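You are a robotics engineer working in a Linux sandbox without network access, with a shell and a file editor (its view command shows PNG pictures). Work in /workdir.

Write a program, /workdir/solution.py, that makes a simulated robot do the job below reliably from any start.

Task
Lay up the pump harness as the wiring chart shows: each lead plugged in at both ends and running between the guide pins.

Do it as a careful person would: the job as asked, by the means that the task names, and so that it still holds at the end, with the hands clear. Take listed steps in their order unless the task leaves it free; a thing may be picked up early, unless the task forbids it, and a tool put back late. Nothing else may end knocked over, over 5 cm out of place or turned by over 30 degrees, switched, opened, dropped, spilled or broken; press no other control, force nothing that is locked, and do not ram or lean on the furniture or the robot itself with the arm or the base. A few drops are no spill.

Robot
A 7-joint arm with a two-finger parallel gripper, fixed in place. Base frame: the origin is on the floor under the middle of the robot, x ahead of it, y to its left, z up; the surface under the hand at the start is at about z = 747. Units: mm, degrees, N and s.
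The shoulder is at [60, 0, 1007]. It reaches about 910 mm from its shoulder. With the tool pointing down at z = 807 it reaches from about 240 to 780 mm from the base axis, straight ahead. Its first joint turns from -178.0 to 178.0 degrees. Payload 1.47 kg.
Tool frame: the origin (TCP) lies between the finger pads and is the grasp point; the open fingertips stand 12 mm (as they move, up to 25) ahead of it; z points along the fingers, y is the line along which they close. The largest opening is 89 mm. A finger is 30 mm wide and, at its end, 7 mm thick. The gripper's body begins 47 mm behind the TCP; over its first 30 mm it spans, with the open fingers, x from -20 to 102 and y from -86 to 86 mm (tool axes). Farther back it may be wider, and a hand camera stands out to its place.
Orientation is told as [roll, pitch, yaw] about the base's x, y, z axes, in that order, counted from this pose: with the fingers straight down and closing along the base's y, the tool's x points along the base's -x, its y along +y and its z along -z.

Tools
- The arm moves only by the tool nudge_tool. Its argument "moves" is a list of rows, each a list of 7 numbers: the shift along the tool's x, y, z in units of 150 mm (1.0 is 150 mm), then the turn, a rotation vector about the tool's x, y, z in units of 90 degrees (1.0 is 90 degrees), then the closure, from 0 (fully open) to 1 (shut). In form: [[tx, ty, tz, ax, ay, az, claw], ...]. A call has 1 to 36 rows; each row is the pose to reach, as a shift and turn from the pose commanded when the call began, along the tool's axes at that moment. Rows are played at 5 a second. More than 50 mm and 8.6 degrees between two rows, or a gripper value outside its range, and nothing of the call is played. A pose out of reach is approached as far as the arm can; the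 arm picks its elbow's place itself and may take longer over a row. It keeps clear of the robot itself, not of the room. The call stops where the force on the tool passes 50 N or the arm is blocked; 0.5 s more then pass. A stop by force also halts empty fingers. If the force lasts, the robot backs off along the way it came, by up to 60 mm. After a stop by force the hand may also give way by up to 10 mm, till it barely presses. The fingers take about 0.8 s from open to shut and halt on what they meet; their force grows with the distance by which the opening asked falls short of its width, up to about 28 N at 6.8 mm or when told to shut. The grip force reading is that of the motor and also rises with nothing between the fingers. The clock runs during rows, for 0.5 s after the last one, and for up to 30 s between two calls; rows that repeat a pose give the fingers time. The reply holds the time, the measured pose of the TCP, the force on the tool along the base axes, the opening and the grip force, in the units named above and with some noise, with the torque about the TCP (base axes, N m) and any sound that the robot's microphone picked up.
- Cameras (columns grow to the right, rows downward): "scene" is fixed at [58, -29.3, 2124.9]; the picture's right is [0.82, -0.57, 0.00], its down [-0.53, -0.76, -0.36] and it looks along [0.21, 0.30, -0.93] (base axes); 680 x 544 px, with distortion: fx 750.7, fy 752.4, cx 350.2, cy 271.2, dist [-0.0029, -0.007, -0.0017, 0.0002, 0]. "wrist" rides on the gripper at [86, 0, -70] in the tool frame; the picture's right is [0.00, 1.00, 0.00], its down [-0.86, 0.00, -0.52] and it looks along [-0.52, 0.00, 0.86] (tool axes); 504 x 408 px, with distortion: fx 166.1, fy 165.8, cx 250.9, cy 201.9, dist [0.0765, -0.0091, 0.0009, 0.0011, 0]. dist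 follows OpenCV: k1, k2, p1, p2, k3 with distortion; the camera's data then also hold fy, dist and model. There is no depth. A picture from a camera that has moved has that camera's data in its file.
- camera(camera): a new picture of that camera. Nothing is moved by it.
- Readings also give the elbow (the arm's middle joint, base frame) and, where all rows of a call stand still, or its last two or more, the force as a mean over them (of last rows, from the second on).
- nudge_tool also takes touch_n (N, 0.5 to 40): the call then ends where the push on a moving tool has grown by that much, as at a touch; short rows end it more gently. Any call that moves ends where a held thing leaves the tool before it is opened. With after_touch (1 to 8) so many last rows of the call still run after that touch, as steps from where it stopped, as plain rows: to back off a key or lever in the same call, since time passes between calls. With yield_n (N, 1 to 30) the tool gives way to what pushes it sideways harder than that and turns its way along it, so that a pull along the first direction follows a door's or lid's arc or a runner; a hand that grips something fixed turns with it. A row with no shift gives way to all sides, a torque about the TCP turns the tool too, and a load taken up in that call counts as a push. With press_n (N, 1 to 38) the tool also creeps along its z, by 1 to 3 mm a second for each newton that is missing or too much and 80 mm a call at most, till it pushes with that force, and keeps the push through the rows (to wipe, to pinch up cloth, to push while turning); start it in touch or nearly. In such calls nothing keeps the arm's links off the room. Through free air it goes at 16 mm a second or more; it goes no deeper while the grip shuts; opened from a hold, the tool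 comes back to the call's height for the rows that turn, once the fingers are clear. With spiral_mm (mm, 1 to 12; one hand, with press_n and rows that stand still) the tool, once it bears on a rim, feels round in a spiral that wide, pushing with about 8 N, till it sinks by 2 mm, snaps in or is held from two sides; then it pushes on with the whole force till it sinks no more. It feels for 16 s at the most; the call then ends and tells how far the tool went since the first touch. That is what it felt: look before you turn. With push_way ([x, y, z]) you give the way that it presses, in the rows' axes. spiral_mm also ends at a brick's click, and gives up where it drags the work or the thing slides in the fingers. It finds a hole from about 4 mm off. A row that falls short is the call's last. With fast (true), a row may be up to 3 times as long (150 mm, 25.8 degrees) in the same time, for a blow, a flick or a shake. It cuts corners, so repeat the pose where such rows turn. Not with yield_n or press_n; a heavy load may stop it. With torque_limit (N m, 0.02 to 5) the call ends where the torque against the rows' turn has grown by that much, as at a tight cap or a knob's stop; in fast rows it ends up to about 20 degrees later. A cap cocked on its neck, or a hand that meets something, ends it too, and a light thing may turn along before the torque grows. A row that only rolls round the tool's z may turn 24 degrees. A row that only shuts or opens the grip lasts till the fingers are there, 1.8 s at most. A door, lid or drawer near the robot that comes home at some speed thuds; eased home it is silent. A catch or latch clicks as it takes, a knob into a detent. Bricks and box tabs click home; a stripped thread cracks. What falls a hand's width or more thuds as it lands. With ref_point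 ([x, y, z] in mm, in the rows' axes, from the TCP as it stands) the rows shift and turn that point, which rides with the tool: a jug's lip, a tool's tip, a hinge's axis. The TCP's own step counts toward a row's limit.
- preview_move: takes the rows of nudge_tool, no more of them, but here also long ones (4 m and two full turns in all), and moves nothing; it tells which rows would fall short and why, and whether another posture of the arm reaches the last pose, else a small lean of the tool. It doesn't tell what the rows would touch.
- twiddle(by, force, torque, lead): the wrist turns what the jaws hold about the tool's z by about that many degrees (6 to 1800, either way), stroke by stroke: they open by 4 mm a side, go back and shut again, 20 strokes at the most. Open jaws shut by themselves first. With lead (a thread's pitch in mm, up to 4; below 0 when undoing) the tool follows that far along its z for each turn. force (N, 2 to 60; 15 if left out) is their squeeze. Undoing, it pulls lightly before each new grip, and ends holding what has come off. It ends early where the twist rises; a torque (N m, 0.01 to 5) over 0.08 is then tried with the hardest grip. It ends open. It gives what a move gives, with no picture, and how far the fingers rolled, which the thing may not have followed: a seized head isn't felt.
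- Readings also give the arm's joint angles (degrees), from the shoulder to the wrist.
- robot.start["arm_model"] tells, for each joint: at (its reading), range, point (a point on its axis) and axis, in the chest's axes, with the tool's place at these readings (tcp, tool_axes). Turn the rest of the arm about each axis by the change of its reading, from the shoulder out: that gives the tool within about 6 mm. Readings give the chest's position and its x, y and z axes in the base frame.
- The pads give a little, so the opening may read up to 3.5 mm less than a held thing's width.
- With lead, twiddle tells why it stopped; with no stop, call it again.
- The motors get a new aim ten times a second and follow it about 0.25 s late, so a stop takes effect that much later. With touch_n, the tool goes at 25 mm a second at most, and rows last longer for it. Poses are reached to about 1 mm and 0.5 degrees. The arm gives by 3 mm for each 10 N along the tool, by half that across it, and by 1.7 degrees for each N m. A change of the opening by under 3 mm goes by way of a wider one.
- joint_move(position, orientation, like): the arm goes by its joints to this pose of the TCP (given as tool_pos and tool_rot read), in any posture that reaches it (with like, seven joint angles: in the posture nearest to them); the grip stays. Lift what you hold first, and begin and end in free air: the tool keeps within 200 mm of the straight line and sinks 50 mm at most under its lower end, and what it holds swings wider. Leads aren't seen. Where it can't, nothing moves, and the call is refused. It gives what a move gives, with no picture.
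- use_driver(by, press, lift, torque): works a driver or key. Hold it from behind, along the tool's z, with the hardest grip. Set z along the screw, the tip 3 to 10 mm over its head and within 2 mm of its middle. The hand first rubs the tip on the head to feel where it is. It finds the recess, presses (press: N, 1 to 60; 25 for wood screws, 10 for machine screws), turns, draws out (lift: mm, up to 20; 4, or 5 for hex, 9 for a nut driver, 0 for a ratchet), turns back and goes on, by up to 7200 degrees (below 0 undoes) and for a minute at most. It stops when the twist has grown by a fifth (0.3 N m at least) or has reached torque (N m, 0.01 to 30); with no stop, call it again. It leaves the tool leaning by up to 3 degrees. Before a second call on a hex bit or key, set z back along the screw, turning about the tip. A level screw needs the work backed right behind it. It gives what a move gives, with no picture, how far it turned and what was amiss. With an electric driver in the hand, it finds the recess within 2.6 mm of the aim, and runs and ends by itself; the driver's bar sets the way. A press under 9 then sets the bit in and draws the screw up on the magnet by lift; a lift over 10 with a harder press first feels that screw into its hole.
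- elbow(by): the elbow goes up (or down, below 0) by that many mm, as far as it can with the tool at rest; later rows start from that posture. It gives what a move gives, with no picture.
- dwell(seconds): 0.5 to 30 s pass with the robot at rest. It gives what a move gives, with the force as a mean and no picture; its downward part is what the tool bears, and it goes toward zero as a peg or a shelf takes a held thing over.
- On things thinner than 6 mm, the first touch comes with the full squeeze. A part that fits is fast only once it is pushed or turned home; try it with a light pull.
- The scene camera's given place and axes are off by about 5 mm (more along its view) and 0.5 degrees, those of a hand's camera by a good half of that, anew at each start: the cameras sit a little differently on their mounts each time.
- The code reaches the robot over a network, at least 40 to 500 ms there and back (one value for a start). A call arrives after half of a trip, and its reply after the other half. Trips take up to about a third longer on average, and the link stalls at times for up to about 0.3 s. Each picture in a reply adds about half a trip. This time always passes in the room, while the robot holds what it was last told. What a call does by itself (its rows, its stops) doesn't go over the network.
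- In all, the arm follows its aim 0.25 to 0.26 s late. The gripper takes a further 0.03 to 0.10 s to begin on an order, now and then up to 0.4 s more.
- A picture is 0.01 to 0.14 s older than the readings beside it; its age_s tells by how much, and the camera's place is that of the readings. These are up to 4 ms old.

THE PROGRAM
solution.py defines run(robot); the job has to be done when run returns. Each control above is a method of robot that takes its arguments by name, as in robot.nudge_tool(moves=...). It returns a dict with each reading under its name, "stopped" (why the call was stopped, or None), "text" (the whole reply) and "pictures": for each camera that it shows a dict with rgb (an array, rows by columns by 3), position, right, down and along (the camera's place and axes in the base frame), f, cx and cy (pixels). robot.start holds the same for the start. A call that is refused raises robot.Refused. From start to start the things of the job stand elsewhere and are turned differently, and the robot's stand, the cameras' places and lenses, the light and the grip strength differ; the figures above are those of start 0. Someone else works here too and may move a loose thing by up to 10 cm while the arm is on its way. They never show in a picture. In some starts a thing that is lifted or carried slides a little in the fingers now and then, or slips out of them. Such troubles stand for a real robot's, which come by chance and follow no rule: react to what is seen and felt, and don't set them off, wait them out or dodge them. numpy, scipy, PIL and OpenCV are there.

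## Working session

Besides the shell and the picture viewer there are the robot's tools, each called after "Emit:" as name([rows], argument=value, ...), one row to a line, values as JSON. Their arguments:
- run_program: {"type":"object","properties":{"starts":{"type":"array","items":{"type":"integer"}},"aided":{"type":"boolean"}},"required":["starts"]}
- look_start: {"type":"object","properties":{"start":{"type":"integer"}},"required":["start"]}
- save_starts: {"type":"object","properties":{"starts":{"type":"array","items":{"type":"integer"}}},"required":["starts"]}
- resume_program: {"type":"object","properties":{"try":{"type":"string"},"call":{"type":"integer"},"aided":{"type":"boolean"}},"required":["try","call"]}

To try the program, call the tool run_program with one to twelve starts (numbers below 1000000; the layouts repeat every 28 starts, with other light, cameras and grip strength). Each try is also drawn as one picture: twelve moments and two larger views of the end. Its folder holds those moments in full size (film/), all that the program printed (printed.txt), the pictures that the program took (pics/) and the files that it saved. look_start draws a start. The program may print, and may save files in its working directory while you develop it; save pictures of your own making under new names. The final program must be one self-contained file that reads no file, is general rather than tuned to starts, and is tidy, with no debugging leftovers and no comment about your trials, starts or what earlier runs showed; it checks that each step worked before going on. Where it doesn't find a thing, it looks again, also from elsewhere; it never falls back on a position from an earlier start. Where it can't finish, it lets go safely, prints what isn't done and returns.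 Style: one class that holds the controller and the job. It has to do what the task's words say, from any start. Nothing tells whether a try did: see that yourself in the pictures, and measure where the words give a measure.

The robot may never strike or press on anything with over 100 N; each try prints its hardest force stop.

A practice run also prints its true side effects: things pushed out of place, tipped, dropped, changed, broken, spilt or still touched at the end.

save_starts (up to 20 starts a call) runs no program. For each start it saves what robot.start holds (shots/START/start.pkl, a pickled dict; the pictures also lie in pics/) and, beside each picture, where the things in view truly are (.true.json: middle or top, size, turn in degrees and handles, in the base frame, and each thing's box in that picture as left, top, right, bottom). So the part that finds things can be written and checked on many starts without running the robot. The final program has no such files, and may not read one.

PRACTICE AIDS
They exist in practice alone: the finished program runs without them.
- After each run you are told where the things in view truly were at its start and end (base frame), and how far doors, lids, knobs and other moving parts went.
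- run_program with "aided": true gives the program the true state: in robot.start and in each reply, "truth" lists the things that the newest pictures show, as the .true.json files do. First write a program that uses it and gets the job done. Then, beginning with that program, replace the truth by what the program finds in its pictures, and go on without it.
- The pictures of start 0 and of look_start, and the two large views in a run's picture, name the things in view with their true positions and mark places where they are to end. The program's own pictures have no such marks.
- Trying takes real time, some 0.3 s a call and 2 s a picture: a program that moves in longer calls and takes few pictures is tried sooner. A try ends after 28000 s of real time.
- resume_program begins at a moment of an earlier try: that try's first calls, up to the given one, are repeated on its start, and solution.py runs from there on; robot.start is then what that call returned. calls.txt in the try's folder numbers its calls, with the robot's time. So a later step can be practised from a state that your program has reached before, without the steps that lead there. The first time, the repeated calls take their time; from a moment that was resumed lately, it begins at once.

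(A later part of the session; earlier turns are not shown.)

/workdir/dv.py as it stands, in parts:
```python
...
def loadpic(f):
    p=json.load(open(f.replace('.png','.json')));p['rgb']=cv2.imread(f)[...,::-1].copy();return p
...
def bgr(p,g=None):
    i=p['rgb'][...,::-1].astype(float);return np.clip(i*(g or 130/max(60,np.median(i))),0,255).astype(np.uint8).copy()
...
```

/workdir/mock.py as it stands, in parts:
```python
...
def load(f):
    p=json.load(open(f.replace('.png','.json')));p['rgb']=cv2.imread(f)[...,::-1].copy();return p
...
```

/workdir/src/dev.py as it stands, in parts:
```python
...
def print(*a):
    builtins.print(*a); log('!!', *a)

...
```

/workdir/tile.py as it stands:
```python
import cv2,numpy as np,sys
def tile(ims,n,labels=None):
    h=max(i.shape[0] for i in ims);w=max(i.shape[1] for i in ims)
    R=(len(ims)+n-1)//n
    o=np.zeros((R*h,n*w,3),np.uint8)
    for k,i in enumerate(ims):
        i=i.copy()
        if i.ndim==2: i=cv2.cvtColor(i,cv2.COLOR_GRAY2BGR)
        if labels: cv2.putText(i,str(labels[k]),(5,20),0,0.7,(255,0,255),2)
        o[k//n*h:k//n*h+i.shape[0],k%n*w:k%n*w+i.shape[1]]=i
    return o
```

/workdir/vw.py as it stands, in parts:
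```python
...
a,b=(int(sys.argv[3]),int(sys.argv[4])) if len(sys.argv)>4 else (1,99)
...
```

```bash
cd /workdir && cat src/p3_plug.py src/p4_cable.py
```

```text
# ---------------------------------------------------------------- plugs

def plug_fit(views, colour, centres, axes):
    """How well plugs with these middles and axes (pin to cable) explain the views: 0 to 1 for each."""
    total, weight = 0, 0
    for view in views:
        sight = centres - view.origin
        sight /= np.linalg.norm(sight, axis=1, keepdims=True)
        cos = abs((sight * axes).sum(1))
        side = np.cross(axes, sight)
        sin = np.linalg.norm(side, axis=1)
        side /= sin[:, None] + 1e-9
        forward = np.cross(sight, side)

        def look(image, stations, widths, rim=0.0, extra=0.0):
            """Mean of a map over points given along the plug's axis and across its outline."""
            s, t = grid(np.asarray(stations, float), np.asarray(widths, float)).reshape(-1, 2).T
            p = sin[:, None] * s + cos[:, None] * rim * np.sqrt(np.maximum(36 - t * t, 0)) + extra
            points = centres[:, None] + p[..., None] * forward[:, None] + t[:, None] * side[:, None]
            return sample(image, project(view, points)).mean(1)

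        own = view.plastic[colour]
        body = look(own, [-10, -5, 0, 5, 10], [-4.5, -2, 2, 4.5])
        flanks = look(own, [-10, -5, 0, 5, 10], [-8.5, 8.5])
        pin_end = look(own, [-13], [-4, 4], -1, 1.5) - look(own, [-13], [-4.5, 0, 4.5], -1, -2)
        boot_end = look(own, [13], [-4.7, 4.7], 1, -1.5) - look(own, [13], [-5.5, 5.5], 1, 3)
        boot = look(view.dark, [17, 19, 21], [-1, 1]) * (1 if colour == "black" else 1 - look(own, [17, 19], [0]))
        cable = look(own, [26, 29], [0]) - look(own, [-21, -26, -29], [0])
        ground = ramp(np.maximum(look(view.light, [-20, 0, 20], [-18]), look(view.light, [-20, 0, 20], [18])), -.8, -.45)
        shown = look(view.clear, [-20, 0, 25], [-8, 8]) > .99
        total += shown * ground * body * (.3 * (1 - flanks) + .2 * pin_end + .1 * boot_end + .25 * boot + .15 * cable)
        weight += shown
    return total / np.maximum(weight, .75 * len(views))


def refine_plug(views, colour, start, spread):
    """The best plug near `start` = (x, y, z, heading, pitch), searched within about `spread`."""
    best, spread = np.array(start, float), np.array(spread, float)
    steps = np.random.default_rng(0).normal(size=(9, 300, 5))
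    for batch in steps:
        trials = best + batch * spread
        fit = plug_fit(views, colour, trials[:, :3], along(trials[:, 3], trials[:, 4]))
        elite = trials[np.argsort(-fit)[:25]]
        best, spread = elite.mean(0), .8 * elite.std(0) + .25 * spread
    fit = plug_fit(views, colour, best[None, :3], along(best[3], best[4])[None])[0]
    return SimpleNamespace(centre=best[:3], heading=wrap(best[3]), pitch=best[4], fit=float(fit))


def spot_plugs(view, colour, z, near, reach):
    """Plugs of this colour lying at about height z within `reach` of a point, the likeliest first."""
    span = np.arange(-reach, reach + 1, 2.0)
    plane = grid(near[0] + span, near[1] + span, [z])[:, :, 0]
    flat = sample(view.plastic[colour], project(view, plane))
    thick = cv2.GaussianBlur(flat, (0, 0), 1.8) - cv2.GaussianBlur(flat, (0, 0), 8)
    peaks = (thick == ndimage.maximum_filter(thick, 3)) & (thick > .25)
    spots = plane[peaks][np.argsort(-thick[peaks])[:80]]
    if not len(spots):
        return []
    poses = grid(np.arange(len(spots)), np.arange(0, 360, 12), [-6, -3, 0, 3, 6]).reshape(-1, 3)
    axes = along(poses[:, 1])
    centres = spots[poses[:, 0]] + axes * poses[:, 2:]
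    fit = plug_fit([view], colour, centres, axes)
    plugs = []
    while len(plugs) < 5 and fit.max() > .25:
        k = fit.argmax()
        plugs.append(refine_plug([view], colour, [*centres[k], poses[k, 1], 0], [2, 2, 0, 7, 0]))
        offset = centres - centres[k]
        fit[np.hypot(offset @ axes[k] / 2.5, offset @ np.cross(axes[k], UP)) < 8] = 0
    return sorted(plugs, key=lambda plug: -plug.fit)


def find_plugs(views, colour, board):
    """Loose plugs of this colour on which the views agree, the likeliest first."""
    table = board.origin[2] + TABLE_W
    found = []
    for view in views:
        for seen in spot_plugs(view, colour, table + 6, view.origin, 330):
            rise = np.arange(0, 70, 2.0)
            ray = seen.centre - view.origin
            centres = seen.centre + np.outer(rise, ray / ray[2])
            fit = plug_fit(views, colour, centres, np.tile(along(seen.heading), (len(rise), 1))) - rise / 1000
            if fit.max() > .3:
                found.append(refine_plug(views, colour, [*centres[fit.argmax()], seen.heading, 0], [2, 2, 1, 6, 4]))
    plugs = []
    for plug in sorted(found, key=lambda plug: -plug.fit):
        place = to_board(board, plug.centre)
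        upright = place[2] > -8 and min(np.hypot(*(place - socket)[:2]) for socket in SOCKETS.values()) < 16
        if (plug.fit > .45 and place[0] < 190 and place[2] > ground(place) and not upright
                and all(np.linalg.norm(plug.centre - other.centre) > 15 for other in plugs)):
            plugs.append(plug)
    return plugs


def crowding(views, colour, plug):
    """How much of other leads lies where the fingers would come down beside a plug."""
    s, t = grid(np.arange(-12, 23, 2.0), [-17.0, -14, -11, -8, 8, 11, 14, 17]).reshape(-1, 2).T
    points = plug.centre + np.outer(s, along(plug.heading)) + np.outer(t, along(plug.heading + 90)) - 4 * UP
    return min(sum(sample(view.colour[other], project(view, points)).mean() for other in WIRING if other != colour)
               + 1 - sample(view.clear, project(view, points)).mean() for view in views)


# ---------------------------------------------------------------- cables

def lies_across(view, board, side):
    """Counts by pair of colours (upper, lower) of places beside the board where one lead interrupts another."""
    plane = grid(np.arange(-220, 190, 1.5), side * np.arange(180, 640, 1.5), [TABLE_W + 3])[:, :, 0]
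    pixels = project(view, to_base(board, plane))
    flat = {colour: sample(view.colour[colour], pixels) for colour in WIRING}
    ways = along(np.arange(0, 180, 6.0))[:, None, :2] / 1.5

    def both_sides(colour, cells, distances):
        """For each cell and direction, the least of a colour at these distances to either side."""
        steps = ways * np.r_[distances, np.negative(distances)][:, None]
        return sample(flat[colour], (cells[:, None, None] + steps)[..., ::-1]).min(-1)

    pairs = Counter()
    for upper in WIRING:
        for lower in WIRING:
            cells = np.argwhere((flat[upper] > .6) & (flat[lower] < .3) & (ndimage.maximum_filter(flat[lower], 9) > .5))
            if upper == lower or not len(cells):
                continue
            runs_on = both_sides(upper, cells, [4, 8, 12]).max(1)
            broken = np.max([both_sides(lower, cells, [gap, gap + 4, gap + 8]).max(1) for gap in (5, 8, 12)], axis=0)
            pairs[upper, lower] = int((np.minimum(runs_on, broken) > .4).sum())
    return pairs


def carve(views, board, middle):
    """For each colour, the places around v = `middle` that show it in most views: (board points, support)."""
    cells = grid(np.arange(-240, 210, 3.0), middle + np.arange(-222, 223, 3.0), np.arange(TABLE_W + 2, 150, 3.0))
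    cells = cells[cells[..., 2] > ground(cells)]
    pixels = [project(view, to_base(board, cells)).astype(np.float32) for view in views]
    shown = [sample(view.clear, at) for view, at in zip(views, pixels)]
    found = {}
    for colour in WIRING:
        total = 0
        for view, at, clear in zip(views, pixels, shown):
            own = view.colour[colour]
            own = own - .6 * cv2.morphologyEx(own, cv2.MORPH_OPEN, np.ones((13, 13), np.uint8))
            hidden = np.max([shade for other, shade in view.colour.items() if other != colour], axis=0)
            evidence = np.maximum((own + cv2.dilate(own, np.ones((3, 3), np.uint8))) / 2, .3 * hidden)
            total = total + sample(evidence, at) + .45 * (1 - clear)
        support = total / len(views)
        keep = (support > .46) & (sum(shown) > 1.5)
        found[colour] = cells[keep], support[keep]
    return found


def trace(cells, support, start, end=None):
    """A cable's course through the carved places, a point every 2 mm, from `start` to `end` or as far as it shows."""
    points, support = np.vstack([start, start if end is None else end, cells]), np.r_[.6, .6, support]
    tree = cKDTree(points)
    ends = [(k, j) for k in (0, 1) for j in tree.query_ball_point(points[k], 18) if j > 1]
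    a, b = np.vstack([tree.query_pairs(6.5, output_type="ndarray"), np.reshape(ends, (-1, 2))]).astype(int).T
    cost = support ** -5.0
    weights = np.linalg.norm(points[a] - points[b], axis=1) * (cost[a] + cost[b]) / 2

    # Short stretches that are hidden are bridged, at a price.
    sure = np.flatnonzero(support > .68)
    sure = sure[np.unique(np.round(points[sure] / 6), axis=0, return_index=True)[1]]
    c, d = sure[cKDTree(points[sure]).query_pairs(36, output_type="ndarray")].T
    gaps = np.linalg.norm(points[c] - points[d], axis=1)
    c, d, gaps = c[gaps > 7], d[gaps > 7], gaps[gaps > 7]
    graph = sparse.coo_matrix((np.r_[weights, 45 * gaps] + .01, (np.r_[a, c], np.r_[b, d])), shape=(len(points),) * 2)
    distance, before = dijkstra(graph.tocsr(), directed=False, indices=0, return_predecessors=True)
    last = 1
    if end is None:
        run = np.zeros(len(points))
        for k in np.argsort(distance)[1:np.isfinite(distance).sum()]:
            run[k] = run[before[k]] + np.linalg.norm(points[k] - points[before[k]])
        last = np.argmax(np.where(run < LEAD_LENGTH, 8 * run - distance, -np.inf))
    if last == 0 or not np.isfinite(distance[last]):
        return None
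    chain = [last]
    while chain[-1] != 0:
        chain.append(before[chain[-1]])
    path = points[chain[::-1]]
    for k, near in enumerate(tree.query_ball_point(path[1:-1], 5.5)):
        path[k + 1] = np.average(points[near], axis=0, weights=support[near] ** 8)
    run = np.r_[0, np.cumsum(np.linalg.norm(np.diff(path, axis=0), axis=1))]
    if run[-1] < 60:
        return None
    path = np.stack([np.interp(np.arange(0, run[-1], 2), run, path[:, k]) for k in range(3)], -1)
    return ndimage.gaussian_filter1d(path, 2, axis=0, mode="nearest")


def hold_on(path, places, obstacles, price):
    """The best of these places on a course to take the cable from above: (index, heading, pitch)."""
    footprint = grid([-15.0, 0, 15], [-16.0, 0, 16], [0.0]).reshape(-1, 3)
    choices = []
    for k in places:
        way = path[k + 7] - path[k - 7]
        heading, pitch = heading_of(way), pitch_of(way)
        own = path[abs(np.arange(len(path)) - k) > 20]
        offset = (np.vstack([obstacles, own]) - path[k]) @ turn("z", heading)
        crowd = ((abs(offset[:, 0]) < 19) & (abs(offset[:, 1]) < 18) & (offset[:, 2] > -11)).sum()
        step = max(ground(path[k] + footprint @ turn("z", heading).T).max() - path[k, 2], 0)
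        choices.append((price(k, heading) + crowd + 3 * step + abs(pitch) / 10 + 28 - np.linalg.norm(way), k, heading, pitch))
    return min(choices)[1:]


def crossings(path):
    """Where the course crosses the plane of the guide pins: (u, w) for each crossing."""
    k = np.flatnonzero((path[:-1, 1] > 0) != (path[1:, 1] > 0))
    share = (path[k, 1] / (path[k, 1] - path[k + 1, 1]))[:, None]
    return (path[k] * (1 - share) + path[k + 1] * share)[:, [0, 2]]


def in_guide(path):
    """Whether the course passes between the pins, down below their neck."""
    return path is not None and sum(abs(u) < 13 and w < NECK_W for u, w in crossings(path)) % 2 == 1
```

```bash
cd /workdir && cat src/p5_job.py
```

```text
# ---------------------------------------------------------------- hand poses

# The fingertips' place; the heading of the camera's side; the fingers' swing toward that side, and to the left.
Pose = namedtuple("Pose", "tip heading tilt roll", defaults=[0.0])

SHOULDER = np.array([60.0, 0.0, 1007.0])
WRIST = 272.0              # from the wrist's centre to the fingertips
LEAN = 10.0                # a plug is held this far off square, to keep the wrist off the table later
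JAWS = 26.0                # the opening with which the hand travels and looks
CRUISE_W = 150.0
PINS = grid([-13.0, 13], [0.0], np.arange(PLATE_W, PIN_TOP_W + 3, 2)).reshape(-1, 3)


def hand_axes(pose):
    return turn("z", pose.heading) @ turn("x", pose.roll) @ turn("y", -pose.tilt) @ np.diag([1.0, -1.0, -1.0])


def shifted(pose, shift):
    return pose._replace(tip=pose.tip + shift)


def at_height(pose, z):
    return pose._replace(tip=np.r_[pose.tip[:2], z])


def plug_grip(centre, heading, pitch):
    """The hand pose that holds a plug whose cable leaves it with this heading and pitch."""
    return Pose(centre + 5.5 * along(heading, pitch) - 2.4 * along(heading, pitch + 90), heading, pitch - LEAN)


def wrist_of(pose):
    return pose.tip - WRIST * hand_axes(pose)[:, 2] - SHOULDER


def within_reach(pose):
    """Whether the wrist lies comfortably between the arm's folded and stretched lengths."""
    wrist, fingers = wrist_of(pose), hand_axes(pose)[:, 2]
    axial = wrist @ fingers
    return np.hypot(*wrist[:2]) > 175 and np.hypot(axial, np.linalg.norm(wrist - axial * fingers) - 76) < 634


def rolled_to_reach(pose):
    """The pose, with the hand leant sideways as far as it takes to reach it."""
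    poses = (pose._replace(roll=sign * roll) for roll in range(0, 26, 2) for sign in (1, -1))
    return next(filter(within_reach, poses), pose)


def unwound(heading, place):
    """The heading within half a turn of straight outward, where the wrist's last joint has room."""
    outward = heading_of(place - SHOULDER)
    return outward + wrap(heading - outward)


def way_between(start, end, stride):
    """Steps (tcp, axes) from one pose to another, bowed outward where the wrist would pass near the shoulder."""
    radii = [np.hypot(*wrist_of(pose)[:2]) for pose in (start, end)]
    steps, effort = [], [0.0]
    for share in np.linspace(0, 1, 241):
        pose = Pose(*(a + share * (b - a) for a, b in zip(start, end)))
        outward = wrist_of(pose) * [1, 1, 0]
        least = min(230, radii[0] + share * (radii[1] - radii[0]))
        axes = hand_axes(pose)
        tcp = pose.tip + unit(outward) * max(least - np.linalg.norm(outward), 0) - FINGERTIP * axes[:, 2]
        if steps:
            angle = np.linalg.norm(np.subtract(end[1:], start[1:])) / 240
            effort.append(effort[-1] + max(np.linalg.norm(tcp - steps[-1][0]) / stride, angle / 6))
        steps.append((tcp, axes))
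    marks = np.linspace(0, effort[-1], int(effort[-1]) + 2)[1:-1]
    return [steps[k] for k in np.searchsorted(effort, marks)] + steps[-1:]


# ---------------------------------------------------------------- the job

class HarnessJob:
    """Controls the arm and lays up the harness.  A step that fails its check raises RuntimeError."""

    def __init__(self, robot):
        self.robot = robot
        self.claw = 0.0
        self.board = None
        self.fix = np.zeros(6)          # the measured error of the hand camera's mounting
        self.home = set()               # sockets into which a plug has snapped
        self.laid = set()               # leads last seen to run between the pins
        self.side = {}                  # the side of the board (+1 or -1 in v) where each lead was seen
        self.note(robot.start, adopt=True)

    # ------------------------------------------------------------ moving

    def note(self, reply, adopt):
        """Keep a reply; with `adopt`, further rows count from the measured pose."""
        self.reply = reply
        if adopt:
            self.tcp = np.array(reply["tool_pos"], float)
            self.axes = turn("xyz", reply["tool_rot"]) @ TOOL_DOWN

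    def pose(self):
        tip = self.tcp + FINGERTIP * self.axes[:, 2]
        heading, roll = unwound(heading_of(self.axes[:, 1]) + 90, tip), -pitch_of(self.axes[:, 1])
        ahead, _, up = self.axes[:, 2] @ turn("z", heading) @ turn("x", roll)
        return Pose(tip, heading, heading_of([-up, ahead]), roll)

    def play(self, steps, **options):
        """Run through (tcp, axes) steps; returns why the arm stopped, or None."""
        for first in range(0, len(steps), 36):
            part = steps[first:first + 36]
            rows = [[*(self.axes.T @ (tcp - self.tcp) / 150).tolist(),
                     *(Rotation.from_matrix(self.axes.T @ axes).as_rotvec(degrees=True) / 90).tolist(), self.claw]
                    for tcp, axes in part]
            reply = self.robot.nudge_tool(moves=rows, **options)
            self.tcp, self.axes = part[-1]
            astray = np.linalg.norm(self.tcp - reply["tool_pos"]) > 6
            short = "out of reach" in reply["text"]
            self.note(reply, adopt=bool(reply["stopped"]) or "press_n" in options or astray or short)
            if reply["stopped"] or (short and astray):
                return reply["stopped"] or "out of reach"
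        return None

    def steps_through(self, poses, stride):
        steps, last = [], self.pose()
        for pose in poses:
            pose = pose._replace(heading=unwound(pose.heading, pose.tip))
            steps += way_between(last, pose, stride)
            last = pose
        return steps

    def move(self, *poses, stride=36.0):
        """Go through these poses in free air."""
        steps = self.steps_through(poses, stride)
        stopped = self.play(steps + steps[-1:])
        if stopped:
            raise RuntimeError(f"the arm was stopped ({stopped})")

    def feel(self, *poses, limit=5.0, stride=5.0):
        """Go through these poses slowly, ending at a touch; returns how far short of the last one it ended."""
        self.note(self.reply, adopt=True)
        self.play(self.steps_through(poses, stride), touch_n=limit)
        return float(np.linalg.norm(self.pose().tip - poses[-1].tip))

    def raise_elbow(self):
        if abs(self.reply["joint angles"][2]) > 45:
            self.note(self.robot.elbow(by=300), adopt=True)

    def travel(self, pose, stride=36.0):
        """Go to a pose by way of a height that clears the board and its leads."""
        self.raise_elbow()
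        now = self.pose()
        height = max(self.board.origin[2] + CRUISE_W, min(now.tip[2], pose.tip[2]))
        self.move(*(at_height(p, height) for p in (now, pose) if p.tip[2] < height - 1), pose, stride=stride)

    def face(self, bearing, heading):
        """Bring the arm by its joints into its plain elbow-up posture, high over the table."""
        pose = Pose(SHOULDER * [1, 1, 0] + 330 * along(bearing) + 1085 * UP, heading, 0.0)
        axes = hand_axes(pose)
        try:
            self.note(self.robot.joint_move(
                position=(pose.tip - FINGERTIP * axes[:, 2]).tolist(),
                orientation=Rotation.from_matrix(axes @ TOOL_DOWN).as_euler("xyz", degrees=True).tolist(),
                like=[float(bearing), 0.0, 0.0, 100.0, 0.0, 70.0, float(bearing - heading)]), adopt=True)
        except self.robot.Refused:
            self.move(pose)

    def grip(self, opening):
        """Set the fingers; returns the opening that they reach."""
        claw = float(1 - opening / 89)
        if claw != self.claw:
            self.claw = claw
            self.play([(self.tcp, self.axes)] * 2)
        return self.reply["opening"]

    def on_board(self, u, v, w, heading, tilt=0.0):
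        return Pose(to_base(self.board, [u, v, w]), self.board.yaw + heading, tilt)

    def withdraw(self):
        """After a failed step: let go, draw the fingers out backward and rise clear."""
        self.note(self.reply, adopt=True)
        self.grip(max(self.reply["opening"], 18))
        now = self.pose()
        if now.tip[2] < self.board.origin[2] + CRUISE_W - 5:
            back = shifted(now, -35 * self.axes[:, 2])
            self.play(self.steps_through([back, at_height(back, self.board.origin[2] + CRUISE_W)], 15))
        self.grip(JAWS)
        self.face(heading_of(self.board.origin - SHOULDER), self.board.yaw)

    # ------------------------------------------------------------ looking

    def picture(self):
        picture = self.robot.camera(camera="wrist")["pictures"]["wrist"]
        return corrected(make_view(picture, self.reply["opening"]), self.fix)

    def look_from(self, u, v, w, heading, tilt):
        """A picture with the camera at this place over the board, or as near to it as the arm reaches."""
        pose = self.on_board(u, v, w, heading, tilt)
        pose = shifted(pose, hand_axes(pose) @ ([0, 0, FINGERTIP] - CAMERA))
        outward = unit(wrist_of(pose) * [1, 1, 0])
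        poses = (shifted(pose, sign * size * outward) for size in range(0, 300, 10) for sign in (1, -1))
        self.travel(next(filter(within_reach, poses), pose))
        return self.picture()

    def survey(self, middle=0.0):
        """Four pictures from above the corners of the stretch of bench around v = `middle`."""
        side = np.sign(to_board(self.board, self.tcp)[1] - middle) or 1
        return [self.look_from(u, middle + 95 * s, 245, 0, tilt)
                for u, s, tilt in ((-40, side, 24), (115, side, -6), (115, -side, -6), (-40, -side, 24))]

    def look_beside(self, side, reach=(230, 370)):
        """Pictures of the bench on one side of the board."""
        return [self.look_from(-35, side * v, 245, 0, 12) for v in reach]

    def find_board(self):
        """Find the board, then measure it and the hand camera's mounting from the socket holes."""
        pictures = self.robot.start["pictures"]
        views = [make_view(pictures["scene"]), make_view(pictures["wrist"], self.reply["opening"])]
        self.grip(JAWS)
        self.move(at_height(self.pose(), 1100))
        for bearing in (20, -25, 65, -70, 110, None):
            score, board = max(map(spot_board, views), key=lambda found: found[0])
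            if score > .33:
                break
            if bearing is None:
                raise RuntimeError("the board was not found")
            self.face(bearing, bearing)
            views = [self.picture(), make_view(self.robot.camera(camera="scene")["pictures"]["scene"])]
        self.board = board
        self.face(heading_of(board.origin - SHOULDER), board.yaw)
        for rise in (0, -15, 15):
            views = [self.look_from(-20, 0, 230, 0, 22)]
            score, board = spot_board(views[0])
            if score > .33:
                self.board = board
            for side in (1, -1):
                views.append(self.look_from(-30, 100 * side, 180 + rise, 0, 25))
                views.append(self.look_from(-35, 280 * side, 150 + rise, -75 * side, 70))
                views.append(self.look_from(0, 165 * side, 180 + rise, -90 * side, 31))
            board, fix, used = fit_board(views, self.board)
            if used >= 18:
                self.board, self.fix = board, fix
                return
        raise RuntimeError("the sockets could not be measured")

    def choose_lead(self, colours):
        """The lead to do next: one that lies on top, has clear plugs and is near the board."""
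        sides = {self.side[colour] for colour in colours} if self.side.keys() >= set(colours) else {1, -1}
        costs = {colour: 100.0 for colour in colours}
        for side in sorted(sides, key=lambda side: -side * to_board(self.board, self.tcp)[1]):
            views = self.look_beside(side)
            over = sum((lies_across(view, self.board, side) for view in views), Counter())
            for colour in colours:
                plugs = [plug for plug in find_plugs(views, colour, self.board) if plug.fit > .55][:2]
                if plugs:
                    offset = np.mean([to_board(self.board, plug.centre)[1] for plug in plugs])
                    cost = (abs(offset) / 300 + 2 - len(plugs) + sum(8 * crowding(views, colour, plug) for plug in plugs)
                            + sum(2 * (over[other, colour] > over[colour, other] + 2) for other in colours))
                    if cost < costs[colour]:
                        costs[colour], self.side[colour] = cost, 1 if offset > 0 else -1
            self.debug_log("OVER", over, costs)
        return min(colours, key=costs.get)

    def seek_plugs(self, colour, count):
        """The lead's loose plugs, as many as `count`, and the pictures that show them."""
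        side = self.side.get(colour, 1)
        best = [], None
        for where, reach in ((side, (230, 370)), (side, (60, 170)), (side, (430, 530)), (-side, (200, 370))):
            views = self.look_beside(where, reach)
            plugs = find_plugs(views, colour, self.board)[:count]
            self.debug_plug(colour, *plugs)
            if sum(plug.fit for plug in plugs) > sum(plug.fit for plug in best[0]):
                best = plugs, views
            if len(plugs) == count and plugs[-1].fit > .58:
                break
        return best

    def measure_plug(self, colour, plug):
        """Look closely from two places, ending right over the plug."""
        place = to_board(self.board, plug.centre)
        over_board = abs(place[0]) < 150 and abs(place[1]) < 195
        height = max(plug.centre[2] + 80, self.board.origin[2] + (90 if over_board else 0))
        above = rolled_to_reach(at_height(plug_grip(plug.centre, plug.heading, 0), height))
        side = along(plug.heading + 90) * np.sign(along(plug.heading + 90) @ (plug.centre - self.board.origin))
        aside = shifted(above, 70 * side - 25 * along(plug.heading) + 10 * UP)
        if not within_reach(aside):
            aside = shifted(above, -70 * side + UP * (max(height, self.board.origin[2] + 90) - height))
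        self.travel(aside)
        views = [self.picture()]
        self.move(above)
        views.append(self.picture())
        floor = self.board.origin[2] + ground(place)
        flat = refine_plug(views, colour, [*plug.centre[:2], floor + 6, plug.heading, 0], [3, 3, 0, 8, 0])
        free = refine_plug(views, colour, [*plug.centre, plug.heading, 0], [3, 3, 4, 8, 10])
        self.debug_plug(colour, flat, free)
        return free if free.fit > flat.fit + .06 else flat

    # ------------------------------------------------------------ plugging in

    def take(self, colour, plug):
        """Grip a loose plug across its body and lift it; returns False if it is no longer there."""
        plug = self.measure_plug(colour, plug)
        if plug.fit < .5:
            return False
        if abs(plug.pitch) > 35:
            raise RuntimeError(f"the {colour} plug does not lie flat")
        pose = rolled_to_reach(plug_grip(plug.centre, plug.heading, plug.pitch))
        self.grip(18)
        self.move(shifted(pose, 45 * UP))
        if self.feel(pose) > 3.5:
            raise RuntimeError(f"the fingers met something beside the {colour} plug")
        if not 10.3 < self.grip(0) < 13.5:
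            raise RuntimeError(f"the fingers did not close on the {colour} plug alone")
        self.move(shifted(pose, 100 * UP), stride=20)
        return True

    def socket_pose(self, name, lift):
        """The hand pose with the held plug `lift` above home; it is swung toward the robot as far as reach asks."""
        side = np.sign(SOCKETS[name][1])
        centre = to_base(self.board, SOCKETS[name] + UP * SEATED_W)
        poses = [plug_grip(centre, self.board.yaw - side * (90 - swing), 90) for swing in range(6, 42, 2)]
        return shifted(next(filter(within_reach, poses), poses[-1]), lift * UP)

    def carry(self, name, other):
        """Bring the held plug up beside its socket, lifting its cable over what stands on the board."""
        hover = self.socket_pose(name, 14.5)
        goal = shifted(hover, -35 * along(hover.heading) + 40 * UP)
        height = self.board.origin[2] + CRUISE_W
        if other in self.home:
            span = np.linalg.norm(SOCKETS[name] - SOCKETS[other])
            height = max(height, self.board.origin[2] + SEATED_W + np.sqrt(370 ** 2 - span ** 2))
        now = self.pose()
        start = at_height(now, self.board.origin[2] + CRUISE_W)
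        if other in self.home:
            inward = to_base(self.board, SOCKETS[other]) - now.tip
            start = shifted(start, unit(inward * [1, 1, 0]) * max(np.hypot(*inward[:2]) - 300, 0))
        self.raise_elbow()
        self.move(start, at_height(hover, height), at_height(goal, goal.tip[2] + 40), goal, stride=28)

    def push_home(self, name, spiral):
        """From beside the socket, set the plug on its hole and press it in; returns whether it snapped."""
        hover = self.socket_pose(name, 14.5)
        if self.feel(shifted(hover, -35 * along(hover.heading) + 2 * UP), shifted(hover, 2 * UP)) > 4:
            return False
        self.feel(hover)
        self.play([(self.tcp, self.axes)] * 3, press_n=20, spiral_mm=spiral, push_way=(-self.axes[2]).tolist())
        if "snap" not in self.reply["text"] and self.pose().tip[2] < hover.tip[2] - 8:
            self.feel(shifted(self.pose(), -7 * UP), limit=22, stride=1)
        return "snap" in self.reply["text"]

    def plug_in(self, name):
        back = -along(self.socket_pose(name, 0).heading)
        for spiral in (5, 9):
            if not 10.3 < self.reply["opening"] < 13.5:
                raise RuntimeError("the plug slipped from the fingers")
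            if self.push_home(name, spiral):
                self.home.add(name)
                self.grip(JAWS)
                self.move(shifted(self.pose(), 40 * back + 7 * UP))
                return
            self.debug_snap()
            self.move(shifted(self.pose(), 20 * UP), shifted(self.socket_pose(name, 40), 35 * back), stride=8)
        raise RuntimeError(f"the plug did not snap into socket {name}")

    def free_spot(self, views, colour):
        """A pose low over clear bench, within the lead's reach, at which to lay a plug down."""
        side = self.side.get(colour, 1)
        plane = grid(np.arange(-260, 121, 4.0), side * np.arange(120, 561, 4.0), [TABLE_W + 3])[:, :, 0]
        clutter = []
        for view in views:
            at = project(view, to_base(self.board, plane))
            busy = (sample(view.strength, at) > .3) | (sample(view.dark, at) > .4)
            clutter.append(np.where(sample(view.clear, at) > .9, busy, .5))
        room = 4 * ndimage.distance_transform_edt((np.mean(clutter, axis=0) < .45) & (ground(plane) < BOARD_W))
        u, v = plane[..., 0], abs(plane[..., 1])
        merit = np.minimum(room, 55) - np.hypot(u + 60, v - 250) / 10 - 1000 * ((u < -110) | (u > 0) | (v < 225))
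        spots = (self.on_board(*plane.reshape(-1, 3)[k], 0) for k in np.argsort(-merit.ravel()))
        return next(filter(within_reach, spots))

    def set_down(self, pose):
        """Lower what the fingers hold at this pose, let go and rise."""
        self.travel(shifted(pose, 45 * UP + 25 * -along(pose.heading)), stride=24)
        self.feel(shifted(pose, 12 * UP), pose, limit=4)
        self.grip(18)
        self.move(shifted(self.pose(), 70 * UP), stride=15)
        self.grip(JAWS)

    def take_cable(self, colour, place, heading, pitch):
        """Grip a cable at a place on its course, given in board coordinates; returns whether the hand is turned round."""
        turned = abs(wrap(self.board.yaw + heading - heading_of(to_base(self.board, place) - SHOULDER))) > 115
        pose = rolled_to_reach(self.on_board(*place[:2], max(place[2] - 5, ground(place)), heading + 180 * turned,
                                             float(np.clip(-pitch if turned else pitch, -20, 20))))
        self.travel(shifted(pose, 40 * UP))
        self.grip(18)
        self.feel(pose, limit=3)
        if not 1 < self.grip(0) < 5.5:
            raise RuntimeError(f"the fingers did not close on the {colour} cable alone")
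        return turned

    def tease_out(self, colour, plugs, views):
        """Move a plug that cannot be gripped to clear bench, by its cable."""
        spot = self.free_spot(views, colour)
        boots = [to_board(self.board, plug.centre + 23 * along(plug.heading, plug.pitch)) for plug in plugs]
        boots += [SOCKETS[name] + UP * BOOT_TOP_W for name in WIRING[colour] if name in self.home]
        if not boots:
            raise RuntimeError(f"the {colour} lead was not found")
        middle = float(np.clip(boots[0][1], -380, 380)) if plugs else 200.0 * self.side.get(colour, 1)
        found = carve(self.survey(middle), self.board, middle)
        path = trace(*found[colour], boots[0])
        if path is None:
            raise RuntimeError(f"the {colour} cable could not be followed")
        path = path if plugs else path[::-1]
        others = np.vstack([PINS] + [cells[support > .8][::3] for other, (cells, support) in found.items() if other != colour])
        k, heading, pitch = hold_on(path, range(11, min(len(path) - 8, 90)), others, lambda k, _: k / 8)
        self.debug_log("TEASE", len(path), k, path[k], heading, pitch, to_board(self.board, spot.tip))
        turned = self.take_cable(colour, path[k], heading, pitch)
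        self.move(shifted(self.pose(), 50 * UP), stride=15)
        self.set_down(shifted(spot, min(2 * k + 23, 110) * along(self.board.yaw))._replace(heading=self.board.yaw + 180 * turned))

    def connect(self, colour):
        """Plug in whichever ends of the lead are loose, the end nearer to the lead first."""
        number, letter = WIRING[colour]
        for name, other in ((number, letter), (letter, number))[::self.side.get(colour, 1)]:
            stuck = False
            for _ in range(6):
                if name in self.home:
                    break
                try:
                    plugs, views = self.seek_plugs(colour, 1 if other in self.home else 2)
                    if len(plugs) == 2:
                        # The left plug of the loop goes to the numbered row: that leaves the cable untwisted.
                        left = np.cross(UP, along(plugs[0].heading) + along(plugs[1].heading))
                        plugs.sort(key=lambda plug: plug.centre @ left, reverse=name == number)
                    if stuck or not plugs:
                        stuck = False
                        self.tease_out(colour, plugs, views or self.look_beside(self.side.get(colour, 1)))
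                        continue
                    stuck = True
                    taken = self.take(colour, plugs[0])
                    stuck = False
                    if taken:
                        self.carry(name, other)
                        try:
                            self.plug_in(name)
                        except RuntimeError as error:
                            if self.reply["opening"] < 8:
                                raise
                            print(f"{colour}: {error}")
                            self.set_down(self.free_spot(views, colour)._replace(tilt=-LEAN))
                except RuntimeError as error:
                    print(f"{colour}: {error}")
                    self.debug_snap()
                    self.withdraw()
            if name not in self.home:
                return

    # ------------------------------------------------------------ laying in

    def courses(self):
        """Trace every lead that is plugged in at both ends, in board coordinates, and note which are laid."""
        found = carve(self.survey(), self.board, 0)
        paths = {colour: trace(*found[colour], *(SOCKETS[name] + UP * BOOT_TOP_W for name in names))
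                 for colour, names in WIRING.items() if self.home >= set(names)}
        self.laid = {colour for colour, path in paths.items() if in_guide(path)}
        self.debug_paths(paths)
        return paths

    def lay_in(self, colour, paths):
        """Take the cable near its middle and lower it between the pins."""
        path = paths[colour]
        if path is None:
            raise RuntimeError(f"the {colour} cable could not be followed")
        others = np.vstack([PINS] + [p for other, p in paths.items() if other != colour and p is not None])
        k, heading, pitch = hold_on(path, range(int(.33 * len(path)), int(.67 * len(path))), others,
                                    lambda k, heading: abs(2 * k - len(path)) / 20 + abs(wrap(heading + 90)) / 40)
        self.debug_log("GRASP", colour, len(path), k, path[k].round(), round(heading), round(pitch))
        turned = self.take_cable(colour, path[k], heading, pitch)
        v = 26 if 2 * k < len(path) else -26
        now = self.pose()
        over = self.on_board(0, v, PIN_TOP_W + 15, 90 if turned else -90)
        height = max(over.tip[2], now.tip[2] + 8)
        self.feel(at_height(now, height), at_height(over, height), over, limit=4, stride=10)
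        self.feel(at_height(over, self.board.origin[2] - 10), limit=4)
        self.debug_snap()
        self.grip(14)
        self.move(shifted(self.pose(), 70 * UP), stride=12)
        self.grip(JAWS)

    def route(self, rounds):
        """Lay in leads, the latest first, until all that are plugged in are seen to run between the pins."""
        for remaining in range(rounds, -1, -1):
            try:
                paths = self.courses()
                astray = [colour for colour in paths if colour not in self.laid]
                if not astray or not remaining:
                    return
                self.lay_in(astray[remaining % len(astray)], paths)
            except RuntimeError as error:
                print(error)
                self.withdraw()

    # ------------------------------------------------------------ the whole job

    def run(self):
        try:
            self.find_board()
            self.debug_log(self.board, self.fix.round(2))
            waiting = list(WIRING)
            while waiting:
                colour = self.choose_lead(waiting) if len(waiting) > 1 else waiting[0]
                waiting.remove(colour)
                self.debug_log("LEAD", colour)
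                self.connect(colour)
                self.route(3)
            self.route(4)
            self.withdraw()
        except RuntimeError as error:
            print(error)
        print("home", "".join(sorted(self.home)), "laid", sorted(self.laid))


def run(robot):
    HarnessJob(robot).run()
```

```bash
cd /workdir && cat src/dev.py kin.py mock.py dv.py lg.sh bd.sh
```

```text
import pickle, time, traceback
np.set_printoptions(suppress=True)
LOG = open('log.txt', 'w', buffering=1)
def log(*a):
    builtins.print(*a, file=LOG)


class Spy:
    """Logs every call (development only)."""
    def __init__(self, robot):
        self.r = robot; self.start = robot.start; self.Refused = robot.Refused; self.truth = robot.start.get('truth', []); self.n = self.pic = 0
    def __getattr__(self, name):
        def call(**kw):
            rep = getattr(self.r, name)(**kw); self.n += 1
            if name == 'camera':
                self.truth = rep.get('truth', []); self.pic += 1
                log('  . pic', self.pic, kw['camera'])
            else:
                t = [x for x in rep['text'].split('\n') if not x.startswith(('chest', 'joints allow', 'ft_t', 'grip_f', 'stops so', 'joint angles', 'clock', 'tool_rot'))]
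                log('  .', self.n, '%.0fs' % rep['clock'], name[:5], len(kw.get('moves', [])), {k: v for k, v in kw.items() if k in ('touch_n', 'press_n')} or '', ';'.join(t).replace('contact_force', 'F').replace('tool_pos', 'P').replace('opening', 'op'), np.round(rep['joint angles']).astype(int).tolist())
            return rep
        return call


class Dev(HarnessJob):
    def debug_plug(self, colour, *plugs):
        T = [t for t in self.robot.truth if t['name'] == colour + ' harness plug']
        for q in plugs:
            s = 'PLUG %s fit %.2f at %s h %.0f p %.0f' % (colour, q.fit, to_board(self.board, q.centre).round(), q.heading - self.board.yaw, q.pitch)
            if T:
                t = min(T, key=lambda t: np.linalg.norm(q.centre - t['centre'])); e = q.centre - t['centre']
                s += ' ERR along %.1f side %.1f z %.1f head %.0f tilt %s' % (e @ along(q.heading), e @ along(q.heading + 90), e[2], (q.heading - t.get('yaw', 0)) % 180 - 90, t.get('tilt'))
            log(s)
    def debug_paths(self, paths):
        log('PATHS', {c: None if p is None else (2 * len(p), crossings(p).round().tolist(), bool(in_guide(p))) for c, p in paths.items()})
        pickle.dump((self.board, self.fix, paths, self.robot.pic), open('paths%03d.pkl' % self.robot.pic, 'wb'))
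    def debug_log(self, *a):
        log(*a)
    def debug_snap(self):
        self.robot.camera(camera='wrist')


import builtins
def print(*a):
    builtins.print(*a); log('!!', *a)

def run(robot):
    j = Dev(Spy(robot))
    try: j.run()
    except Exception as e:
        log(traceback.format_exc()); print('CRASH', repr(e))

from lib0 import *
class Kin:
    def __init__(s,start):
        m=start['arm_model'];c=np.array(start['chest position'],float)
        s.q0=np.radians(m['at']);s.lim=np.array(m['range'],float);s.pt=np.array(m['point'])+c
        s.ax=np.array([unit(a) for a in m['axis']]);s.tcp=np.array(m['tcp'])+c;s.R=Rot.from_matrix(np.array(m['tool_axes']).T).as_matrix()
    def fk(s,q):
        d=np.radians(q)-s.q0;R=np.eye(3);t=np.zeros(3);P=[];A=[]
        E=Rot.from_rotvec(s.ax*d[:,None]).as_matrix()
        for i in range(7):
            P.append(R@s.pt[i]+t);A.append(R@s.ax[i]);t=t+R@(s.pt[i]-E[i]@s.pt[i]);R=R@E[i]
        return R@s.tcp+t,R@s.R,np.array(P),np.array(A)
    def ik(s,p,R,q,rest=None,n=60):
        q=np.array(q,float);W=np.array([1,.3,3,.3,1,.5,.3])
        for it in range(n):
            t,Q,P,A=s.fk(q);e=np.r_[(p-t)/300,Rot.from_matrix(R@Q.T).as_rotvec()]
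            J=np.r_[np.cross(A,t-P).T/300,A.T];Ji=J.T@np.linalg.inv(J@J.T+1e-3*np.eye(6))
            dq=Ji@e
            if rest is not None and it<n-8: dq+=.15*(np.eye(7)-Ji@J)@(W*np.radians(rest-q))
            dq*=min(1,.3/abs(dq).max());q=np.clip(q+np.degrees(dq),s.lim[:,0]+3,s.lim[:,1]-3)
        t,Q,P,A=s.fk(q)
        return q,np.linalg.norm(p-t)+300*Rot.from_matrix(R@Q.T).magnitude()
def grip_R(az,tilt):
    """tool x (camera side) has heading az when upright; tilt>0 swings the fingers toward the camera side"""
    return Rot.from_euler('z',az,degrees=True).as_matrix()@Rot.from_euler('y',-tilt,degrees=True).as_matrix()@np.diag([1.,-1,-1])
"""Smoke test: follows the rows exactly, shows the nearest stored picture."""
import sys,glob,json,pickle,cv2,numpy as np,os,runpy,random
from scipy.spatial.transform import Rotation as R
run=glob.glob('/workdir/runs/'+sys.argv[1]+'*')[0]; flaky=len(sys.argv)>2
random.seed(int(sys.argv[2]) if flaky else 0)
def load(f):
    p=json.load(open(f.replace('.png','.json')));p['rgb']=cv2.imread(f)[...,::-1].copy();return p
P=[load(f) for f in sorted(glob.glob(run+'/pics/*wrist.png'))];S=load(run+'/pics/000_scene.png')
D=np.diag([-1.,1,-1])
class Refused(Exception):pass
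class Robot:
    Refused=Refused
    def __init__(s):
        s.p=np.array([327.9,372.6,1020.7]);s.R=D.copy();s.op=88.;s.t=0;s.start=dict(s.rep(),pictures={'scene':S,'wrist':P[0]})
    def rep(s,text=''):
        return {'stopped':None,'text':text,'clock':s.t,'tool_pos':s.p.tolist(),'tool_rot':R.from_matrix(s.R@D).as_euler('xyz',degrees=True).tolist(),'opening':s.op,'contact_force':[0,0,0],'joint angles':[0,0,random.choice([0,0,60]),0,0,0,0],'elbow':[0,0,1300]}
    def nudge_tool(s,moves,**k):
        json.dumps([moves,k]);assert 1<=len(moves)<=36
        last=np.zeros(7)
        for m in np.array(moves):
            d=np.linalg.norm(m[:3]-last[:3])*150;a=np.degrees((R.from_rotvec(last[3:6]*90,degrees=True).inv()*R.from_rotvec(m[3:6]*90,degrees=True)).magnitude())
            assert d<=50 and a<=8.6 and 0<=m[6]<=1,(d,a,m[6]);last=m
        s.p=s.p+s.R@last[:3]*150;s.R=s.R@R.from_rotvec(last[3:6]*90,degrees=True).as_matrix();s.t+=len(moves)/5+.5
        f=sys._getframe();names=[]
        while f: names.append(f.f_code.co_name);f=f.f_back
        if last[6]<1: s.op=89*(1-last[6])
        elif 'grip' in names: s.op=0. if flaky and random.random()<.3 else 3. if 'take_cable' in names else 12.
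        return s.rep('snap' if 'press_n' in k and not(flaky and random.random()<.6) else '')
    def joint_move(s,position,orientation,like):
        json.dumps([position,orientation,like]);s.p=np.array(position);s.R=R.from_euler('xyz',orientation,degrees=True).as_matrix()@D;return s.rep()
    def elbow(s,by):return s.rep()
    def dwell(s,seconds):return s.rep()
    def camera(s,camera):
        c=s.p+s.R@[86,0,-70];a=s.R@[-.52,0,.86]
        r=s.rep();del r['opening']
        return dict(r,pictures={camera:S if camera=='scene' else min(P,key=lambda p:np.linalg.norm(c-p['position'])+150*np.linalg.norm(a-p['along'])+100*np.linalg.norm(s.R[:,1]-p['right']))})
os.makedirs('/tmp/mock',exist_ok=True);os.chdir('/tmp/mock')
r=Robot();runpy.run_path('/workdir/solution.py')['run'](r);print('time',r.t)
import glob,json,pickle,time
for f in sorted(glob.glob('/workdir/src/p[1-4]*.py')): exec(compile(open(f).read(),f,'exec'))
from tile import tile
def loadpic(f):
    p=json.load(open(f.replace('.png','.json')));p['rgb']=cv2.imread(f)[...,::-1].copy();return p
def rundir(r): return sorted(glob.glob('/workdir/runs/*'))[-1] if r=='-' else sorted(glob.glob('/workdir/runs/'+r+'*'))[0]
def bgr(p,g=None):
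    i=p['rgb'][...,::-1].astype(float);return np.clip(i*(g or 130/max(60,np.median(i))),0,255).astype(np.uint8).copy()
def plot_cells(C,paths=None,k=1.6):
    BG={'red':(0,0,255),'blue':(255,80,0),'yellow':(0,220,220),'green':(0,200,0),'black':(200,200,200)}
    top=np.zeros((int(460*k),int(460*k),3),np.uint8);side=np.zeros((int(230*k),int(460*k),3),np.uint8);end=side.copy()
    T=lambda p:(int((230-p[1])*k),int((220-p[0])*k));S=lambda p:(int((230-p[1])*k),int((185-p[2])*k));E=lambda p:(int((240+p[0])*k),int((185-p[2])*k))
    for c,(cells,s) in C.items():
        for i in np.argsort(s):
            q=tuple(int(x*min(1,(s[i]-.3)/.6)) for x in BG[c])
            for im,F in((top,T),(side,S),(end,E)):cv2.circle(im,F(cells[i]),2,q,-1)
    for c,p in (paths or {}).items():
        if p is not None:
            for im,F in((top,T),(side,S),(end,E)):cv2.polylines(im,[np.array([F(x) for x in p])],False,BG[c] if not C else (255,255,255),2 if not C else 1)
    for s in SOCKETS.values():cv2.circle(top,T(s),5,(255,0,255),1)
    for u in(-13,13):
        cv2.circle(top,T([u,0,0]),5,(0,140,255),1);cv2.polylines(end,[np.array([E([u,0,-17]),E([u,0,10]),E([u*.4,0,23.5]),E([u*1.2,0,35])])],False,(0,140,255),1)
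    cv2.line(side,S([0,175,-21]),S([0,-175,-21]),(90,90,90));cv2.line(end,E([115,175,-21]),E([-115,-175,-21]),(90,90,90))
    return np.hstack([top,np.vstack([side,end])[:top.shape[0]]])
#!/bin/bash
# lg.sh run pattern before after max
d=$(ls -d runs/${1}* | head -1)
sed 's/;elbow: \[[^]]*\]//; s/; the commanded pose[^[]*/ /; s/the force on the tool changed by as much as was asked/TOUCH/; s/;mean force[^;]*//; s/out of reach, approached as far as the arm can/OOR/; s/\.[0-9]\([],]\)/\1/g; s/, / /g; s/nudge //' $d/log.txt | grep -v '\. pic' | grep -E -B${3:-0} -A${4:-0} -m${5:-99} "$2" | cut -c1-${W:-230}
#!/bin/bash
cd /workdir; cat src/p[1-9]*.py > solution.py; [ "$1" = final ] || cat src/dev.py >> solution.py; python3 -m py_compile solution.py
```

View /workdir/start0/pics/000_scene.png

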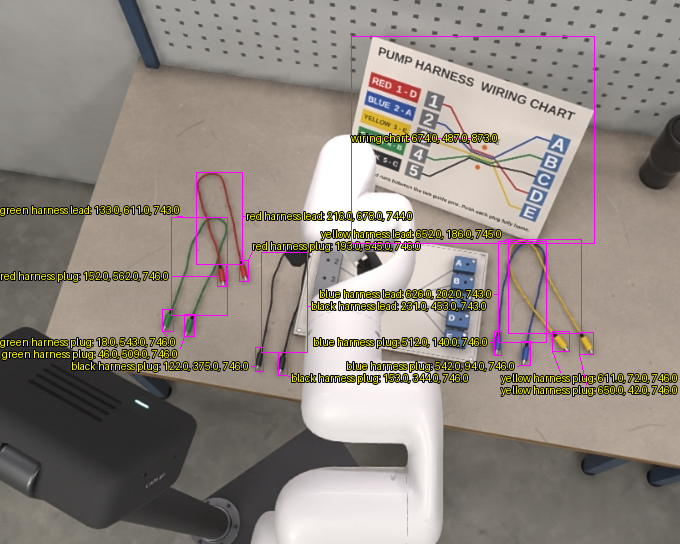

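```bash
cd /workdir && ls runs | tail -20; ls runs/019_start4 | head -40; python3 - <<'E'
import pickle,numpy as np
np.set_printoptions(suppress=True,precision=2,linewidth=150)
for n in (0,1,18):
    s=pickle.load(open(f'shots/{n}/start.pkl','rb'))
    m=s['arm_model']
    for k,v in m.items(): print(k,np.array(v))
    print(s['chest position'],s['tool_pos'],s['joint angles'])
E
nproc; free -g
```

```text
016_start6
016_start9
017_start1
017_start10
017_start14
017_start16
017_start17
017_start19
017_start20
017_start6
018_start1
018_start16
018_start18
018_start20
018_start4
018_start9
019_start1
019_start18
019_start4
019_start9
calls.txt
film
film.png
log.txt
paths023.pkl
paths028.pkl
paths044.pkl
paths049.pkl
paths054.pkl
paths070.pkl
paths075.pkl
paths080.pkl
paths085.pkl
paths101.pkl
paths106.pkl
paths111.pkl
paths116.pkl
paths128.pkl
paths133.pkl
paths137.pkl
paths141.pkl
paths145.pkl
paths149.pkl
paths153.pkl
paths157.pkl
paths161.pkl
pics
printed.txt
solution.py
at [  53.56   -3.72    0.68  112.26    0.04   71.46 -125.77]
range [[-175.  175.]
 [-116.  118.]
 [-175.  175.]
 [  -3.  181.]
 [-175.  175.]
 [ -95.  178.]
 [-175.  175.]]
point [[ 60.    0.    0. ]
 [ 60.    0.    0. ]
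 [ 48.7 -15.3 292.4]
 [ 79.3  27.2 295.8]
 [283.5 310.7 260.4]
 [283.5 310.7 260.4]
 [327.9 372.4 163.4]]
axis [[ 0.    0.    1.  ]
 [-0.8   0.59  0.  ]
 [-0.04 -0.05  1.  ]
 [-0.81  0.58 -0.  ]
 [ 0.55  0.77 -0.32]
 [-0.81  0.58 -0.  ]
 [ 0.    0.   -1.  ]]
slides [False False False False False False False]
tcp [328.  372.4  13.6]
tool_axes [[-1.  0. -0.]
 [ 0.  1.  0.]
 [ 0.  0. -1.]]
[-0.1, -0.3, 1007.0] [327.9, 372.6, 1020.7] [53.6, -3.7, 0.7, 112.3, 0.0, 71.5, -125.8]
at [  55.04  -26.94  -14.76  117.9    -6.63   88.29 -137.97]
range [[-175.  175.]
 [-116.  118.]
 [-175.  175.]
 [  -3.  181.]
 [-175.  175.]
 [ -95.  178.]
 [-175.  175.]]
point [[  60.     0.     0. ]
 [  60.     0.     0. ]
 [ -16.1 -108.8  261.2]
 [  20.8  -79.4  284.2]
 [ 282.8  144.7  350.9]
 [ 282.8  144.7  350.9]
 [ 339.3  195.6  253.9]]
axis [[ 0.    0.    1.  ]
 [-0.82  0.57  0.  ]
 [-0.26 -0.37  0.89]
 [-0.66  0.74  0.12]
 [ 0.74  0.67 -0.03]
 [-0.67  0.74  0.  ]
 [ 0.    0.   -1.  ]]
slides [False False False False False False False]
tcp [339.3 195.6 104.1]
tool_axes [[-1.  0.  0.]
 [ 0.  1.  0.]
 [ 0.  0. -1.]]
[-0.1, 0.1, 1007.0] [339.4, 195.6, 1111.0] [55.0, -26.9, -14.8, 117.9, -6.6, 88.3, -138.0]
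at [  61.02  -20.31    0.11  130.42   -0.01   69.9  -118.87]
range [[-175.  175.]
 [-116.  118.]
 [-175.  175.]
 [  -3.  181.]
 [-175.  175.]
 [ -95.  178.]
 [-175.  175.]]
point [[ 60.    0.    0. ]
 [ 60.    0.    0. ]
 [ 10.7 -89.  274.8]
 [ 34.5 -45.9 293. ]
 [202.7 259.1 248. ]
 [202.7 259.1 248. ]
 [239.5 325.6 151. ]]
axis [[ 0.    0.    1.  ]
 [-0.87  0.48  0.  ]
 [-0.17 -0.3   0.94]
 [-0.88  0.48 -0.  ]
 [ 0.45  0.82 -0.34]
 [-0.88  0.48 -0.  ]
 [ 0.   -0.   -1.  ]]
slides [False False False False False False False]
tcp [239.6 325.5   1.2]
tool_axes [[-1.  0. -0.]
 [ 0.  1. -0.]
 [ 0. -0. -1.]]
[0.3, 0.0, 1007.2] [239.5, 325.4, 1008.2] [61.0, -20.3, 0.1, 130.4, 0.0, 69.9, -118.9]
2
               total        used        free      shared  buff/cache   available
Mem:               3           0           3           0           0           3
Swap:              0           0           0
```

```bash
cd /workdir && ls runs/019_start4/film | head -20; ls runs/019_start4/pics | tail -4; ls runs/019_start9/pics | tail -4; cat vw.py | head -20; ls runs | tr '\n' ' '; python3 - <<'E'
from dv import *
import glob
ims=[]
for r in ('019_start4','019_start9'):
    fs=sorted(glob.glob(f'runs/{r}/pics/*wrist.png'))[-4:]
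    for f in (fs[0],fs[2]): ims.append(cv2.resize(bgr(loadpic(f)),None,fx=1.5,fy=1.5,interpolation=cv2.INTER_CUBIC))
cv2.imwrite('v/a.png',np.vstack([np.hstack(ims[:2]),np.hstack(ims[2:])]))
E
```

```text
00_0s.png
01_43s.png
02_87s.png
03_120s.png
04_178s.png
05_251s.png
06_352s.png
07_493s.png
08_682s.png
09_802s.png
10_937s.png
11_1073s.png
660_wrist.json
660_wrist.png
662_wrist.json
662_wrist.png
701_wrist.json
701_wrist.png
703_wrist.json
703_wrist.png
import sys,glob
from tile import *
d=sorted(glob.glob('runs/*'))[-1] if sys.argv[1]=='-' else sorted(glob.glob('runs/'+sys.argv[1]+'*'))[0]
cam=sys.argv[2];f=sorted(glob.glob(d+f'/pics/*{cam}.png'))
a,b=(int(sys.argv[3]),int(sys.argv[4])) if len(sys.argv)>4 else (1,99)
f=f[a:b];n=int(sys.argv[5]) if len(sys.argv)>5 else 4
ims=[cv2.imread(x) for x in f]
ims=[np.clip(i*(130/max(60,np.median(i))),0,255).astype(np.uint8) for i in ims]
cv2.imwrite(f'v/{cam}.png',tile(ims,n,[x.split('/')[-1][:3] for x in f]));print(d,len(f))
002_start1 004_start4 005_start32 006_start32 007_start32 008_start32 009_start32 011_start4 012_start4 013_start4 014_start4 015_start4 015_start9 016_start0 016_start1 016_start10 016_start14 016_start16 016_start17 016_start18 016_start19 016_start20 016_start25 016_start6 016_start9 017_start1 017_start10 017_start14 017_start16 017_start17 017_start19 017_start20 017_start6 018_start1 018_start16 018_start18 018_start20 018_start4 018_start9 019_start1 019_start18 019_start4 019_start9 
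```

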